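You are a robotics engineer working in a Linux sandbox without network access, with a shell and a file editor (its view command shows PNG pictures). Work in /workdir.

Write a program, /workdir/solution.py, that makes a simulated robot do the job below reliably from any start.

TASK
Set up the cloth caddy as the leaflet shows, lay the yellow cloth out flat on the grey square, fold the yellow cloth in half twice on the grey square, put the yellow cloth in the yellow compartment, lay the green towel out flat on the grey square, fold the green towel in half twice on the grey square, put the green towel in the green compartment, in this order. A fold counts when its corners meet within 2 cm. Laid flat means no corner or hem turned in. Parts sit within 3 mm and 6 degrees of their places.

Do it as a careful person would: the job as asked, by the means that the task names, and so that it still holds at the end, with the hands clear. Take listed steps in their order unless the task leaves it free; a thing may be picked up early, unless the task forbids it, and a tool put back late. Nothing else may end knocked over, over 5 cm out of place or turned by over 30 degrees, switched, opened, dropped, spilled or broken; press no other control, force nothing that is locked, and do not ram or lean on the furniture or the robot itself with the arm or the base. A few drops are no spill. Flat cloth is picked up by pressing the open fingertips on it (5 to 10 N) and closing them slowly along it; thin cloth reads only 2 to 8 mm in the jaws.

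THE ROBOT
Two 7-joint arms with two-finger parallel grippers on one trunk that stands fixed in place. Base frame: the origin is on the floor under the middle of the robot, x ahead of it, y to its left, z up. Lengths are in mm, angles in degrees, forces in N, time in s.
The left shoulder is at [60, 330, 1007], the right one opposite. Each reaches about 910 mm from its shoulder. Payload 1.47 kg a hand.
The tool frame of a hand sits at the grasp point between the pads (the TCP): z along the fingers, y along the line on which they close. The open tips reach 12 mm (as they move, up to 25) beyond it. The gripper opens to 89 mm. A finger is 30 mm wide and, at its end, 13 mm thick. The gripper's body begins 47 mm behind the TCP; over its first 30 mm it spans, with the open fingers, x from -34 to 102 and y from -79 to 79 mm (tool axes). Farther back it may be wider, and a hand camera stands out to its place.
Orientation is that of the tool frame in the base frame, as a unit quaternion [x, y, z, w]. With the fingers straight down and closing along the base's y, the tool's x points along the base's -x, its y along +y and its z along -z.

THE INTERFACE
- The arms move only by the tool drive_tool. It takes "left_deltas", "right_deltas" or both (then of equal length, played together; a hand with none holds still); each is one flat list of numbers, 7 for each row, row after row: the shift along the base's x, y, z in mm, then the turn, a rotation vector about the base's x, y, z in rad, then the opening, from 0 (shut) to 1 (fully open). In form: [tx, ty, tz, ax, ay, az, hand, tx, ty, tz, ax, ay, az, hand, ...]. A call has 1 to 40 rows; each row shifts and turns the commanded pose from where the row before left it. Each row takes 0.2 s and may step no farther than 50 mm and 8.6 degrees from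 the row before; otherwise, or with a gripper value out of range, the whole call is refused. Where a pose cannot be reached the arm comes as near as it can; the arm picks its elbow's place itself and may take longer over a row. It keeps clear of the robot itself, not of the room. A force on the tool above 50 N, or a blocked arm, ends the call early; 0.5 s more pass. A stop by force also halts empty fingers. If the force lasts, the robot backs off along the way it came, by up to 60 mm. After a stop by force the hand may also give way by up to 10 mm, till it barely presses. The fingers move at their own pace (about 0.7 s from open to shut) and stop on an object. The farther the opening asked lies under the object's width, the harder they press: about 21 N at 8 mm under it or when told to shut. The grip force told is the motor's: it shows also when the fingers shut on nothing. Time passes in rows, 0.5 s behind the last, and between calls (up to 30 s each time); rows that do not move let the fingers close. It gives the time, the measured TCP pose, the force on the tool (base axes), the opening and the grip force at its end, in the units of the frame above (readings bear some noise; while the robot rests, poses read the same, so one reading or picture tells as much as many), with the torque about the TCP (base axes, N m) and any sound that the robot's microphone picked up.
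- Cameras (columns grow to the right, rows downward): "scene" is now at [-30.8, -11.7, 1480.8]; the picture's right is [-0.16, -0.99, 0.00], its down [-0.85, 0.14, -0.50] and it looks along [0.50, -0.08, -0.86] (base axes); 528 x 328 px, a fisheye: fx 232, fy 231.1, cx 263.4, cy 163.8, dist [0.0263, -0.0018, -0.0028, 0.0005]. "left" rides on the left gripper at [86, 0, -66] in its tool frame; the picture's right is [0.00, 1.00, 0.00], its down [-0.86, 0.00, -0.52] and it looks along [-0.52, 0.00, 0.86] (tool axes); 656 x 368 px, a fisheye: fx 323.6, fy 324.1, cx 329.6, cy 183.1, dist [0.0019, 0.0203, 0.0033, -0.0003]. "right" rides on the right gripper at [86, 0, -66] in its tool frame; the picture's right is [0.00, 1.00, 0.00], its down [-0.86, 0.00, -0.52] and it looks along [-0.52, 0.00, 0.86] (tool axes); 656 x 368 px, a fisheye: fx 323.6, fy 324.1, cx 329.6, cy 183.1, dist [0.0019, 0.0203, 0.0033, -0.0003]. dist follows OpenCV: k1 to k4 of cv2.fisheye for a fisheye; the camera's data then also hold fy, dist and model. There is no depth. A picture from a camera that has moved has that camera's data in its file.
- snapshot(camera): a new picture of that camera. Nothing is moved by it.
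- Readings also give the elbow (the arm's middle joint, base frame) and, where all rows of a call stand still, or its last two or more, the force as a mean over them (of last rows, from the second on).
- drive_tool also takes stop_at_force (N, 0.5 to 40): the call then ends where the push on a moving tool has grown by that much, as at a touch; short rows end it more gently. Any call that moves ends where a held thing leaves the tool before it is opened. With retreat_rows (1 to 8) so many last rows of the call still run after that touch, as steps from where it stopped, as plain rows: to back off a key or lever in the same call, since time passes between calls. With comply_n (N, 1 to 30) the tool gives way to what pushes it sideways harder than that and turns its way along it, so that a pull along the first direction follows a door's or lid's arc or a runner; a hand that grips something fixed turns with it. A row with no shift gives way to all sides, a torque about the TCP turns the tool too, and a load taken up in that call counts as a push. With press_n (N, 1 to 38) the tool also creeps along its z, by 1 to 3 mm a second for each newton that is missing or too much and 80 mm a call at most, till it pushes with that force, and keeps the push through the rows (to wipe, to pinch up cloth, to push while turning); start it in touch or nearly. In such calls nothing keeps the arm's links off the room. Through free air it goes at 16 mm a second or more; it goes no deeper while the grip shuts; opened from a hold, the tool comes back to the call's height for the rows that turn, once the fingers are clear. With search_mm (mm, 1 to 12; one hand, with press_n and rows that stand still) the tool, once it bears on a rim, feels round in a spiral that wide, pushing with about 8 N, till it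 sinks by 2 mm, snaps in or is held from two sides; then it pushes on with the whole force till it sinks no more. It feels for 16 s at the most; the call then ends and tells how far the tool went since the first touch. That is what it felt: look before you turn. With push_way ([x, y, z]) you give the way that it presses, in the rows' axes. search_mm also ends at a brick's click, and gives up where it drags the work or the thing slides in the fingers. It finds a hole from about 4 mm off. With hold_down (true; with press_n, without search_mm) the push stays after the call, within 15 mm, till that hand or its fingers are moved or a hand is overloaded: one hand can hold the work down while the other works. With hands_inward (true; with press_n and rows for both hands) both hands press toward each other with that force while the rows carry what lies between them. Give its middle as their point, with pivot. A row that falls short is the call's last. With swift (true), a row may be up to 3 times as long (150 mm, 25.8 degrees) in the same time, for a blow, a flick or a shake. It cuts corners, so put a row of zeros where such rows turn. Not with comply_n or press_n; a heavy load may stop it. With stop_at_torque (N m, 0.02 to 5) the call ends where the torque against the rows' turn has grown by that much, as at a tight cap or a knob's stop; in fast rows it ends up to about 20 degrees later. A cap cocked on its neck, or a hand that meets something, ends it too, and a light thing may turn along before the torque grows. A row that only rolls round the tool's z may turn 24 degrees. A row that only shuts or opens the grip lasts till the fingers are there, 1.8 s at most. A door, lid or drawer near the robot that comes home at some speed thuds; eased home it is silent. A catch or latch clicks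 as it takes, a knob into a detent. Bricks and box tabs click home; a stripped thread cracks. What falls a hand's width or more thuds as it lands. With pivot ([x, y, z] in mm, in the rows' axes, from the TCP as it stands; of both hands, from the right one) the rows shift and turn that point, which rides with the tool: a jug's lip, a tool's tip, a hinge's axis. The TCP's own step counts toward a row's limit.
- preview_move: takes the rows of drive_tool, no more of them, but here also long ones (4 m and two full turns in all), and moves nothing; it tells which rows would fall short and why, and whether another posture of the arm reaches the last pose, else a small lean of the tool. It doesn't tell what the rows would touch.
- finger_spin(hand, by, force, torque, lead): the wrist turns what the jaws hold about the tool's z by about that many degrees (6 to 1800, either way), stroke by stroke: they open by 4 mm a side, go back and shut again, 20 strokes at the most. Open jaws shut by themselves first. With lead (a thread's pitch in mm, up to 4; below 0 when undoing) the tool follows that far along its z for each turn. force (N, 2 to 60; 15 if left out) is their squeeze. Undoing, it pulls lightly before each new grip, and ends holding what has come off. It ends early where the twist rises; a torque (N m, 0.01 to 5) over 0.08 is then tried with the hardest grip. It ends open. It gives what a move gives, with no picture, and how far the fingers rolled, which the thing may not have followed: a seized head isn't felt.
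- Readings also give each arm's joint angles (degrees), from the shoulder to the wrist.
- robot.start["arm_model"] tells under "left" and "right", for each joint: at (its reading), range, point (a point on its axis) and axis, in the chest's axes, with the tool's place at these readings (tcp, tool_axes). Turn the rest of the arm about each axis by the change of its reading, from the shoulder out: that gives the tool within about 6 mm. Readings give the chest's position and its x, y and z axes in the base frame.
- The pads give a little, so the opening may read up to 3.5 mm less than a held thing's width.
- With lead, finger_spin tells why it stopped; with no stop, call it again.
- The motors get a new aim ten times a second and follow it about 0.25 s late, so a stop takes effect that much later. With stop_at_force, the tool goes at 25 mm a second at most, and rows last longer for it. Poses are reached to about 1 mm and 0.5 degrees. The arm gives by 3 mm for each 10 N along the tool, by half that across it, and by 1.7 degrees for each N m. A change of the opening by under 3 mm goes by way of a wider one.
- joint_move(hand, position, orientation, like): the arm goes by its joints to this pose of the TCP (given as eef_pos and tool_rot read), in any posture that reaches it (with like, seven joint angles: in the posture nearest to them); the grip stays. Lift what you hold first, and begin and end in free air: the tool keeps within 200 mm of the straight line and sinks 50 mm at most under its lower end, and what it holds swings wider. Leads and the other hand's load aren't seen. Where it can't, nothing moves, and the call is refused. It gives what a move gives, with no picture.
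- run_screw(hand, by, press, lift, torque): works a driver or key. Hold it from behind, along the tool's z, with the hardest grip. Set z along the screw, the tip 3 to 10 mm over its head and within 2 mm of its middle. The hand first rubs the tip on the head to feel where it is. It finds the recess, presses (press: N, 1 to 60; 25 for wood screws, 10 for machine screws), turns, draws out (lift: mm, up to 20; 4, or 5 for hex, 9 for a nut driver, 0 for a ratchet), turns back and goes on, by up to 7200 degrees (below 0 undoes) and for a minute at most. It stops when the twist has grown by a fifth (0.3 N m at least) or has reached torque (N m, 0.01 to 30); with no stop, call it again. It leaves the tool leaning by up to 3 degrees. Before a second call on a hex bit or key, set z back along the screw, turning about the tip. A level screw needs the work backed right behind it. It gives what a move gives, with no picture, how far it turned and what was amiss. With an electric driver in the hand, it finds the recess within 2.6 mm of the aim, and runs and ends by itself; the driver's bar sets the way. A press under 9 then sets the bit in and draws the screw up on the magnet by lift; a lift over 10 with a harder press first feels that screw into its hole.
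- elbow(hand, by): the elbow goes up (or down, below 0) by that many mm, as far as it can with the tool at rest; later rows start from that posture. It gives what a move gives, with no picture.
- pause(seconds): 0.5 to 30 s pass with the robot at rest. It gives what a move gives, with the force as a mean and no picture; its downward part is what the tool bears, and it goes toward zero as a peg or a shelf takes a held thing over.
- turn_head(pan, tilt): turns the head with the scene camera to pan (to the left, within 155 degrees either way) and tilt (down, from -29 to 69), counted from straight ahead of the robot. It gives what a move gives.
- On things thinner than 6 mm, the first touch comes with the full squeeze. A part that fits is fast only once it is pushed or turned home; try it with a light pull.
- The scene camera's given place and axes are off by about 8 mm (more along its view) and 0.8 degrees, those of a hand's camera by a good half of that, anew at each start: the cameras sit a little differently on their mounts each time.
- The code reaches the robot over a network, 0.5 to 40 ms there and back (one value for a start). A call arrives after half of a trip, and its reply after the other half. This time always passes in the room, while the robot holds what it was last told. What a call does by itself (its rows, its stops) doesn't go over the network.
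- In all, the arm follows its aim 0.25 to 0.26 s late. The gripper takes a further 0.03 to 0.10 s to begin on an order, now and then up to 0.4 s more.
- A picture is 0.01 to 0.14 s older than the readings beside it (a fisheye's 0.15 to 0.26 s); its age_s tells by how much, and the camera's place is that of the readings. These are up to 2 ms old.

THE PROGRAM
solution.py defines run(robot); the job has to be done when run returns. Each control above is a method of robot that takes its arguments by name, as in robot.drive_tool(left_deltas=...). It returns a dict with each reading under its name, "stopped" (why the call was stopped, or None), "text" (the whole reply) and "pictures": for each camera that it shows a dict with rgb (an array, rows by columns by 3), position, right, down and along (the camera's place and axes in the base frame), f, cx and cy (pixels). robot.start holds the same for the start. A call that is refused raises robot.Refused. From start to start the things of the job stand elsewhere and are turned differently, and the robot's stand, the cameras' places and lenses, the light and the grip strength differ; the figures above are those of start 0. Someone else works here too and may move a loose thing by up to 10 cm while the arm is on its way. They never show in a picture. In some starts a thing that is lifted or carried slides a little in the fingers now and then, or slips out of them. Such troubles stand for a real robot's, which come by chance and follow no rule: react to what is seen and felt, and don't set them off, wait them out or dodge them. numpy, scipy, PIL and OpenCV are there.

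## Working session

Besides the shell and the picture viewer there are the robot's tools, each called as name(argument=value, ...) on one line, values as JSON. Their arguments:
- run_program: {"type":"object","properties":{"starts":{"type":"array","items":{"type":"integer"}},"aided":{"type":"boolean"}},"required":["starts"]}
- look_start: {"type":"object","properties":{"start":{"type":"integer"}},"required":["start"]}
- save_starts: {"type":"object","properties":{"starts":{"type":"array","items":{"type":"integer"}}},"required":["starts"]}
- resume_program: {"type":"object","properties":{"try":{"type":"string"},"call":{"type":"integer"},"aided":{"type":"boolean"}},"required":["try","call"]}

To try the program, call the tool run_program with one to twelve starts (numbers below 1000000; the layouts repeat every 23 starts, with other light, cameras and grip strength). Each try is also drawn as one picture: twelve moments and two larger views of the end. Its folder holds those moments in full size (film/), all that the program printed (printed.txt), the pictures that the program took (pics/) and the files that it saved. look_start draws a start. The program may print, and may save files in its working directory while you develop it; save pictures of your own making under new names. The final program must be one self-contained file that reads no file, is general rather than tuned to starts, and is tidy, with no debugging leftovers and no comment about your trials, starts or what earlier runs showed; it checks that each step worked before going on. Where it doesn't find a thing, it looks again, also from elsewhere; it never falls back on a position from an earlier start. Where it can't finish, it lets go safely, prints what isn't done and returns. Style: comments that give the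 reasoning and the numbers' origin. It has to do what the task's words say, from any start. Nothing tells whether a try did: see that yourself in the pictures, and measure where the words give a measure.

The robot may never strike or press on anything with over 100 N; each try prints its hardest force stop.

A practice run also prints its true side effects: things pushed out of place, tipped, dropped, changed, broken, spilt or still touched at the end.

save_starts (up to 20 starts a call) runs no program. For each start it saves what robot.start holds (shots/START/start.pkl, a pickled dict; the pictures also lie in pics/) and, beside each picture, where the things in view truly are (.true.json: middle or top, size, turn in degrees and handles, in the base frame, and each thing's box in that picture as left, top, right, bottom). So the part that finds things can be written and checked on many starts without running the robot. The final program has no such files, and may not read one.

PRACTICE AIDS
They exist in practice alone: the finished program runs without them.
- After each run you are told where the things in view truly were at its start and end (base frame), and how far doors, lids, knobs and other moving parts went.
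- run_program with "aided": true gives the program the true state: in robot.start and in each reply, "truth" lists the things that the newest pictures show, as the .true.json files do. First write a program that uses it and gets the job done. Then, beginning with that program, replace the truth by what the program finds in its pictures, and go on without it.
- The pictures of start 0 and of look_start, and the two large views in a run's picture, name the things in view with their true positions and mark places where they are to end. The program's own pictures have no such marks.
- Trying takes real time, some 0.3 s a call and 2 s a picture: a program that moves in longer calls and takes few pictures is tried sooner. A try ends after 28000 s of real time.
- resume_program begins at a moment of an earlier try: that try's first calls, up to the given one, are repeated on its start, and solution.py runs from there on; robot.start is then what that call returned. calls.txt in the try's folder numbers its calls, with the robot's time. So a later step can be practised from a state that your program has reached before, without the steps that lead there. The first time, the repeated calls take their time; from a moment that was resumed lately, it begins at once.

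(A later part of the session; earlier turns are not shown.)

View /workdir/dev/m.png

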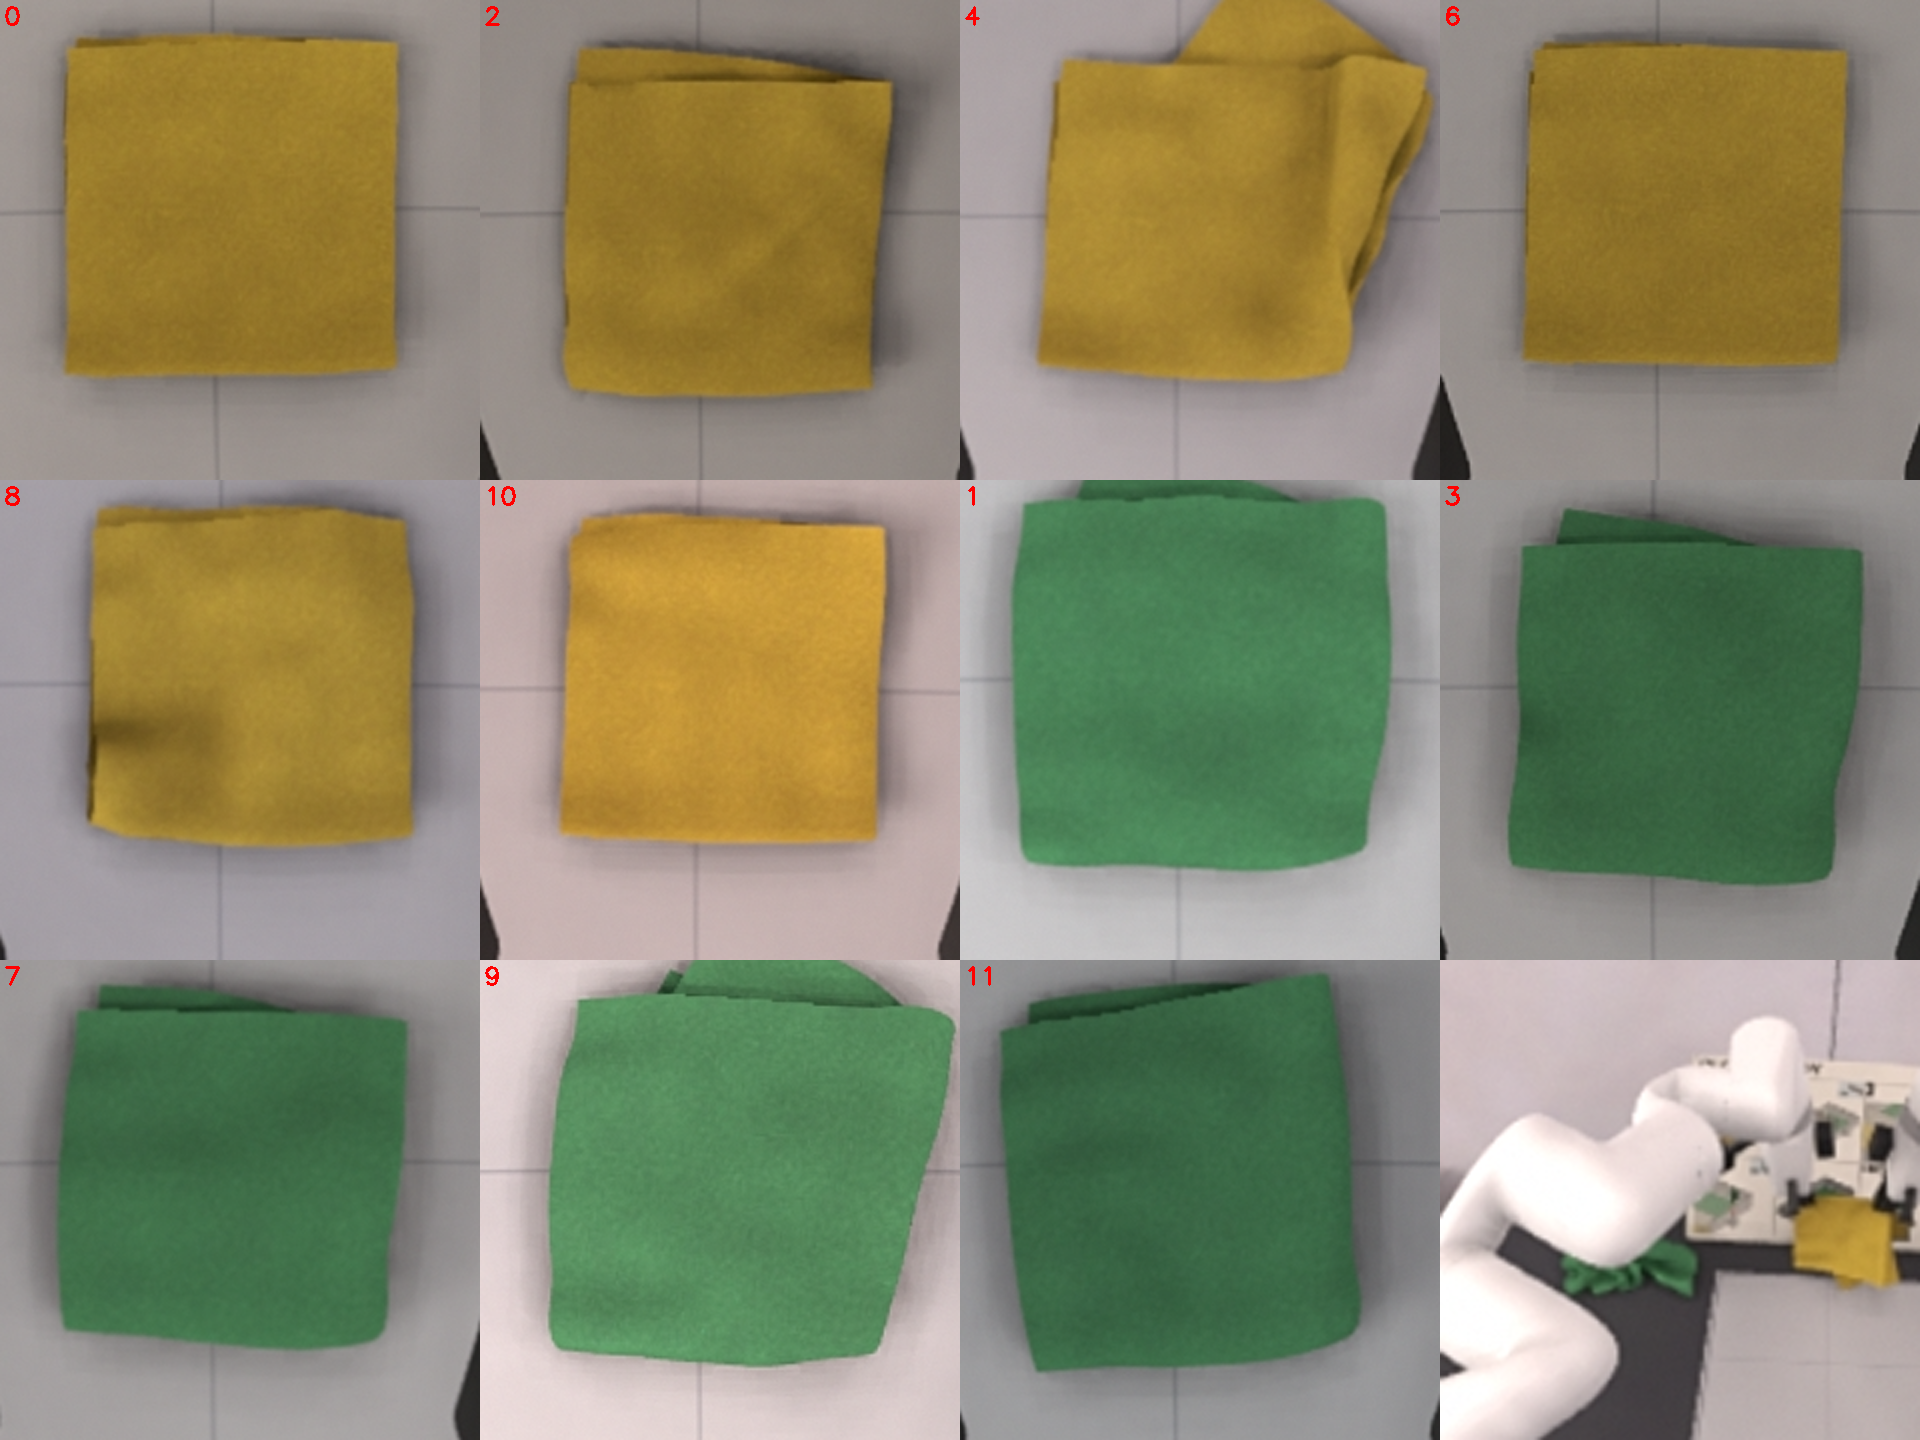

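```bash
cd /workdir; ls dev; cat dev/mk.sh; cat dev/base.py dev/vis.py dev/cal.py
```

```text
base.py
cal.py
cl.py
cl2.py
cl3.py
cl4.py
cl5.py
e1.py
e10.py
e11.py
e2.py
e3.py
e4.py
e5.py
e6.py
e7.py
e8.py
e9.py
kin.py
m.png
m2.py
m3.py
mk.sh
mont.py
o
scenes0.png
scenes1.png
summ.py
t.png
t1.py
t2.py
t3.py
t4.py
tc.py
vis.py
xs.py
#!/bin/bash
cat "$@" > /workdir/solution.py
import numpy as np, cv2, pickle, json
from scipy.spatial.transform import Rotation as Rot
L, R = 'left', 'right'
SIDE = {L: 1, R: -1}
TABLE = 740.0
def A(*v): return np.array(v, float)
def unit(v): return np.asarray(v, float) / (np.linalg.norm(v) + 1e-12)
def heading(a): return A(np.cos(np.radians(a)), np.sin(np.radians(a)), 0)
def bearing(v): return float(np.degrees(np.arctan2(v[1], v[0])))
UP = A(0, 0, 1)
def att(yaw, lean=0.0, way=0.0):
    return np.r_[yaw, lean * heading(way)[:2]]
def rot(a):
    return Rot.from_rotvec(np.radians([a[2], -a[1], 0])) * Rot.from_euler('z', a[0], degrees=True) * Rot.from_quat([0, 1, 0, 0])
def att_of(r, near):
    z = r.apply(UP); lean = np.degrees(np.arccos(np.clip(-z[2], -1, 1)))
    a = att(0, lean, bearing(z))
    yaw = bearing(-(rot(a) * Rot.from_quat([0, 1, 0, 0]).inv()).inv().apply(r.apply(A(1, 0, 0))))
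    a[0] = near + (yaw - near + 180) % 360 - 180
    return a
LOG = open('log.txt', 'a')
def log(*a):
    print(*[np.round(x, 1).tolist() if isinstance(x, np.ndarray) else round(x, 2) if isinstance(x, float) else x for x in a], file=LOG, flush=True)

class Bot:
    def __init__(s, robot):
        s.r = robot; s.last = robot.start; s.p = {}; s.a = {}; s.g = {}
        for h in (L, R):
            j = s.last[h + '_joint angles']; p = np.array(s.last[h + '_eef_pos'])
            az = bearing(p - A(60, 330 * SIDE[h], 0))
            s.a[h] = att(180 + az + SIDE[h] * j[6]); s.sync(h)
            o = s.last[h + '_opening']
            s.g[h] = 1.0 if o > 85 else 0.0 if o < 16 else o / 89
        s.n = 0; s.calls = 0; s.fix = {L: np.zeros(6), R: np.zeros(6), 'scene': np.zeros(6)}
    def view(s, cam, name=None): return View(s.snap(cam, name), s.fix[cam])
    def pos(s, h): return np.array(s.last[h + '_eef_pos'])
    def sync(s, h):
        s.p[h] = s.pos(h); s.a[h] = att_of(Rot.from_quat(s.last[h + '_tool_rot']), s.a[h][0])
    def call(s, name, **kw):
        s.calls += 1
        rep = getattr(s.r, name)(**kw)
        if 'left_eef_pos' in rep: s.last = rep
        return rep
    def path(s, ways, step=48.0, turn=8.3, hold=0, **kw):
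        """ways: list of {hand: (p, att, grip)}"""
        hands = sorted({h for w in ways for h in w}); rows = {h: [] for h in hands}
        for w in ways:
            tg = {}
            for h in hands:
                p, a, g = (list(w.get(h, ())) + [None] * 3)[:3]
                tg[h] = (s.p[h] if p is None else np.array(p, float), s.a[h] if a is None else np.array(a, float), s.g[h] if g is None else g)
            n = w.get('n', 1) if False else 1
            st = step
            n = max([1] + [int(np.ceil(np.linalg.norm(tg[h][0] - s.p[h]) / st - 1e-6)) for h in hands])
            while True:
                rs = {h: [rot(s.a[h] + (tg[h][1] - s.a[h]) * k / n) for k in range(n + 1)] for h in hands}
                dr = {h: [(rs[h][k + 1] * rs[h][k].inv()).as_rotvec() for k in range(n)] for h in hands}
                worst = max(np.degrees(np.linalg.norm(v)) for h in hands for v in dr[h])
                if worst <= turn: break
                n = max(n + 1, int(n * worst / turn))
            for h in hands:
                rows[h] += [[*((tg[h][0] - s.p[h]) / n), *v, tg[h][2]] for v in dr[h]]
                s.p[h], s.a[h], s.g[h] = tg[h]
        for h in hands: rows[h] += [[0] * 6 + [s.g[h]]] * hold
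        return s.rows(rows, **kw)
    def rows(s, rows, **kw):
        n = len(next(iter(rows.values())))
        for k in range(0, n, 40):
            rep = s.call('drive_tool', **{h + '_deltas': [float(x) for r in rows[h][k:k + 40] for x in r] for h in rows}, **kw)
            if rep['stopped']:
                if 'as much as was asked' not in rep['stopped']: log('STOP', rep['stopped'])
                break
        for h in rows:
            e = np.linalg.norm(s.pos(h) - s.p[h]); ea = np.degrees((Rot.from_quat(rep[h + '_tool_rot']) * rot(s.a[h]).inv()).magnitude())
            if (e > 12 or ea > 3) and not rep['stopped'] and 'press_n' not in kw: log('SHORT', h, s.p[h], s.a[h], s.pos(h), float(ea), rep[h + '_joint angles'])
            if rep['stopped'] or e > 12 or ea > 3 or 'press_n' in kw: s.sync(h)
        return rep
    def untwist(s, h):
        j = s.last[h + '_joint angles']
        if abs(j[2]) > 50 or abs(j[4]) > 75:
            log('untwist', h, j)
            try: s.call('joint_move', hand=h, position=s.p[h].tolist(), orientation=rot(s.a[h]).as_quat().tolist(), like=[bearing(s.p[h] - A(60, 330 * SIDE[h], 0)), 10, 0, 100, 0, 60, 0])
            except s.r.Refused as e: log('refused', str(e))
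            s.sync(h); log('   ->', s.last[h + '_joint angles'])
    def go(s, **kw):
        w = {h: kw.pop(h) for h in (L, R) if h in kw}
        return s.path([w], **kw)
    def move(s, h, p=None, a=None, g=None, **kw): return s.path([{h: (p, a, g)}], **kw)
    def grip(s, h, g, n=3):
        hs = [h] if isinstance(h, str) else h
        for k in hs: s.g[k] = g
        return s.rows({k: [[0] * 6 + [g]] * n for k in hs})
    def snap(s, cam, name=None):
        rep = s.call('snapshot', camera=cam)
        s.n += 1; s.truth = rep.get('truth', [])
        pickle.dump(dict(rep, state={k: v for k, v in s.last.items() if k not in ('pictures', 'text', 'truth')}), open(f'snap_{s.n:03d}_{name or cam}.pkl', 'wb'))
        return rep['pictures'][cam]
    def true(s, name, cam=None):
        if cam: s.snap(cam)
        for t in s.truth:
            if t['name'] == name: return t
    def corners(s, name, cam='scene'):
        t = s.true(name, cam)
        c = np.array(t['corners']); log('t=%.0f call=%d' % (s.last['time'], s.calls), 'corners', c.astype(int).tolist(), 'top', t['top_z'], 'open', s.last['left_opening'], s.last['right_opening'])
        return c

from scipy import ndimage as ndi
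class View:
    def __init__(s, pic, fix=np.zeros(6)):
        s.rgb = np.asarray(pic['rgb'])
        M = np.array([pic['right'], pic['down'], pic['along']], float).T
        u, _, vt = np.linalg.svd(M); M = u @ vt
        s.c = np.array(pic['position'], float) + M @ fix[:3]; s.M = M @ Rot.from_rotvec(np.radians(fix[3:])).as_matrix()
        s.f = A(pic['f'], pic['fy']); s.o = A(pic['cx'], pic['cy']); s.k = np.array(pic['dist'], float)
    def bend(s, t):
        t2 = t * t
        return t * (1 + t2 * (s.k[0] + t2 * (s.k[1] + t2 * (s.k[2] + t2 * s.k[3]))))
    def project(s, P):
        q = (np.asarray(P, float) - s.c) @ s.M
        r = np.hypot(q[..., 0], q[..., 1]) + 1e-9
        return q[..., :2] * (s.bend(np.minimum(np.arctan2(r, q[..., 2]), 1.7)) / r)[..., None] * s.f + s.o
    def ray(s, px):
        d = (np.asarray(px, float) - s.o) / s.f
        r = np.hypot(d[..., 0], d[..., 1]) + 1e-9; t = r.copy()
        for _ in range(6): t = t - (s.bend(t) - r)
        return np.concatenate([d * (np.sin(t) / r)[..., None], np.cos(t)[..., None]], -1) @ s.M.T
    def onto(s, px, z):
        d = s.ray(px)
        return s.c + d * ((z - s.c[2]) / d[..., 2])[..., None]
    def sample(s, P, img=None):
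        px = s.project(P).astype(np.float32)
        return cv2.remap(s.rgb if img is None else img, px[..., 0], px[..., 1], cv2.INTER_LINEAR)
    def plan(s, grid, z, img=None): return s.sample(grid.points(z), img)
class Grid:
    """top view: up is +x, left is +y"""
    def __init__(s, centre, half, mm=1.0):
        s.c = np.array(centre[:2], float); s.mm = mm; s.h = np.round(np.broadcast_to(half, 2) / mm).astype(int)
    def points(s, z):
        r, c = np.mgrid[:2 * s.h[0] + 1, :2 * s.h[1] + 1]
        return np.dstack([s.xy(np.dstack([c, r])), np.full(r.shape, float(z))])
    def xy(s, px): return s.c - (np.asarray(px, float)[..., ::-1] - s.h) * s.mm
    def px(s, xy): return ((s.c - np.asarray(xy, float)[..., :2]) / s.mm + s.h)[..., ::-1]
def colourness(rgb, colour):
    r, g, b = np.moveaxis(rgb.astype(np.float32), -1, 0)
    if colour == 'yellow': return np.where((g > 0.62 * r) & (r > 0.95 * g), (np.minimum(r, 1.2 * g) - b) / (r + 12), 0) / 0.8
    return (g - np.maximum(r, b * 0.9)) / (g + 10) / 0.42
def outline(mask, grid):
    cs, _ = cv2.findContours(mask.astype(np.uint8), cv2.RETR_EXTERNAL, cv2.CHAIN_APPROX_NONE)
    c = grid.xy(max(cs, key=cv2.contourArea)[:, 0])
    if np.sum(c[:, 0] * np.roll(c[:, 1], -1) - c[:, 1] * np.roll(c[:, 0], -1)) < 0: c = c[::-1]
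    c = ndi.gaussian_filter1d(c, 1.0, axis=0, mode='wrap')
    c = np.vstack([c, c[:1]]); d = np.r_[0, np.cumsum(np.linalg.norm(np.diff(c, axis=0), axis=1))]
    t = np.arange(0, d[-1], 1.0)
    return np.c_[np.interp(t, d, c[:, 0]), np.interp(t, d, c[:, 1])]
def cross2(a, b): return a[..., 0] * b[..., 1] - a[..., 1] * b[..., 0]
def line_fit(P):
    m = P.mean(0); u, sv, vt = np.linalg.svd(P - m, full_matrices=False)
    d = vt[0] if vt[0] @ (P[-1] - P[0]) > 0 else -vt[0]
    return m, d, sv[1] / np.sqrt(len(P))
def find_corners(c, arm=26):
    n = len(c); k = 10
    a, b = np.roll(c, k, 0) - c, np.roll(c, -k, 0) - c
    turn = 180 - np.degrees(np.arctan2(cross2(b, a), (a * b).sum(1))) % 360
    out = []
    for i in np.flatnonzero((turn > 40) & (turn == ndi.maximum_filter1d(turn, 17, mode='wrap'))):
        m1, d1, e1 = line_fit(c[(i - np.arange(4, arm)) % n]); m2, d2, e2 = line_fit(c[(i + np.arange(4, arm)) % n])
        ang = np.degrees(np.arctan2(cross2(d2, d1), d1 @ d2)) % 360
        if not 25 < ang < 150: continue
        tip = m1 + d1 * cross2(m2 - m1, d2) / cross2(d1, d2)
        gap = np.linalg.norm(c[(i + np.arange(-5, 6)) % n] - tip, axis=1).min()
        out.append(dict(i=i, tip=tip, inward=unit(d1 + d2), angle=ang, gap=gap, rough=max(e1, e2), d1=d1, d2=d2,
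                        cost=abs(ang - 90) / 15 + gap / 1.2 + max(e1, e2) / 0.4))
    return sorted(out, key=lambda q: q['cost'])
def cloth_mask(v, grid, colour, near, z=742):
    m = v.plan(grid, z, colourness(cv2.GaussianBlur(v.rgb, (0, 0), 0.6), colour)) > 0.5
    m = cv2.morphologyEx(m.astype(np.uint8), cv2.MORPH_OPEN, np.ones((2, 2), np.uint8)) if False else m
    lab, n = ndi.label(m)
    best = None
    for k in range(1, n + 1):
        ar = (lab == k).sum() * grid.mm ** 2
        if ar < 2500: continue
        d = np.linalg.norm(grid.xy(np.argwhere(lab == k).mean(0)[::-1]) - near[:2])
        if best is None or d < best[0]: best = (d, k)
    return None if best is None else ndi.binary_fill_holes(lab == best[1])
CAM = A(86, 0, -66)
def over(p, height, yaw=180, extra=0):
    """pose from which the hand camera looks down on p"""
    a = att(yaw, 29 + extra, yaw + 180)
    return A(p[0], p[1], TABLE + height) - rot(a).apply(CAM), a
def draw(v, grid, m, cs, name):
    im = v.plan(grid, 742)[..., ::-1].copy()
    if m is not None:
        k, _ = cv2.findContours(m.astype(np.uint8), cv2.RETR_EXTERNAL, cv2.CHAIN_APPROX_NONE); cv2.drawContours(im, k, -1, (255, 0, 0), 1)
    for q in cs:
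        p = tuple(int(x) for x in grid.px(q['tip'])); cv2.circle(im, p, 4, (0, 0, 255), 1)
        cv2.putText(im, '%.1f/%d' % (q['cost'], q.get('angle', 0)), (p[0] + 4, p[1] - 4), 0, 0.42, (255, 255, 255), 1)
    cv2.imwrite(name, im)

from scipy.optimize import least_squares
def grey(rgb):
    """brightness of the colourless parts"""
    rgb = rgb.astype(np.float32)
    return np.maximum(2 * rgb.min(-1) - rgb.max(-1), 0)
def steps(v, img, starts, way, reach, least):
    """pixels where img falls most steeply along way, near each start"""
    t = np.arange(-reach, reach + 0.1, 0.25)
    prof = v.sample(starts[:, None] + t[:, None] * way, img)
    fall = -ndi.gaussian_filter1d(prof, 3, axis=1, order=1, mode='nearest')
    k = np.clip(fall.argmax(1), 1, len(t) - 2); i = np.arange(len(k))
    a, m, c = fall[i, k - 1], fall[i, k], fall[i, k + 1]
    at = t[k] + 0.125 * (a - c) / np.minimum(a - 2 * m + c, -1e-6)
    px = v.project(starts + at[:, None] * way); H, W = img.shape
    ok = (m > least * np.percentile(m, 75)) & (np.abs(at) < reach - 1) & (px.min(1) > 4) & (px[:, 0] < W - 5) & (px[:, 1] < H - 5)
    return px[ok]
def calibrate(pics, centre):
    """pics: list of (hand, picture). x: square x, y, z, turn, half size, then 6 for each hand"""
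    x = np.r_[centre, 0, 175, np.zeros(12)]
    fix = lambda x, h: x[5:11] if h == L else x[11:]
    for reach in (22, 6, 3):
        seen = []
        for h, pic in pics:
            v = View(pic, fix(x, h)); img = grey(v.rgb); px, side = [], []
            for k in range(0, 360, 90):
                out = heading(x[3] + k)
                found = steps(v, img, x[:3] + out * x[4] + np.linspace(-160, 160, 33)[:, None] * heading(x[3] + k + 90), out, reach, 0.7)
                px.append(found); side += [k] * len(found)
            seen.append((h, pic, np.vstack(px), np.array(side)))
        def miss(x):
            out = [(View(pic, fix(x, h)).onto(px, x[2]) - x[:3]) * np.c_[np.cos(np.radians(side + x[3])), np.sin(np.radians(side + x[3])), 0 * side] for h, pic, px, side in seen]
            return np.r_[np.vstack(out).sum(1) - x[4], x[5:] / np.tile([12, 12, 12, 1.5, 1.5, 1.5], 2)]
        fit = least_squares(miss, x, loss='cauchy', f_scale=reach / 6, x_scale='jac'); x = fit.x
    return x, np.median(np.abs(fit.fun)), len(fit.fun)
def survey(b, sq):
    pics = []
    for h in (L, R):
        k = SIDE[h]
        for dx, dy, height, yaw, extra in ((-60, 90, 330, 180 - k * 80, -10), (0, 0, 440, 180, 0), (-40, 50, 330, 180 + k * 75, -22), (110, 140, 230, 180, -22)):
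            b.path([{h: (*over(sq + A(dx, k * dy, 0), height, yaw, extra), 1.0), OTHER[h]: PARK[OTHER[h]]}], hold=4)
            pics.append((h, b.snap(h, 'cal')))
    x, e, n = calibrate(pics, sq); b.fix[L], b.fix[R] = x[5:11], x[11:]
    log('cal', np.round(x, 2).tolist(), float(e), n); pickle.dump(b.fix, open('fix.pkl', 'wb'))
    return x[:3]
```

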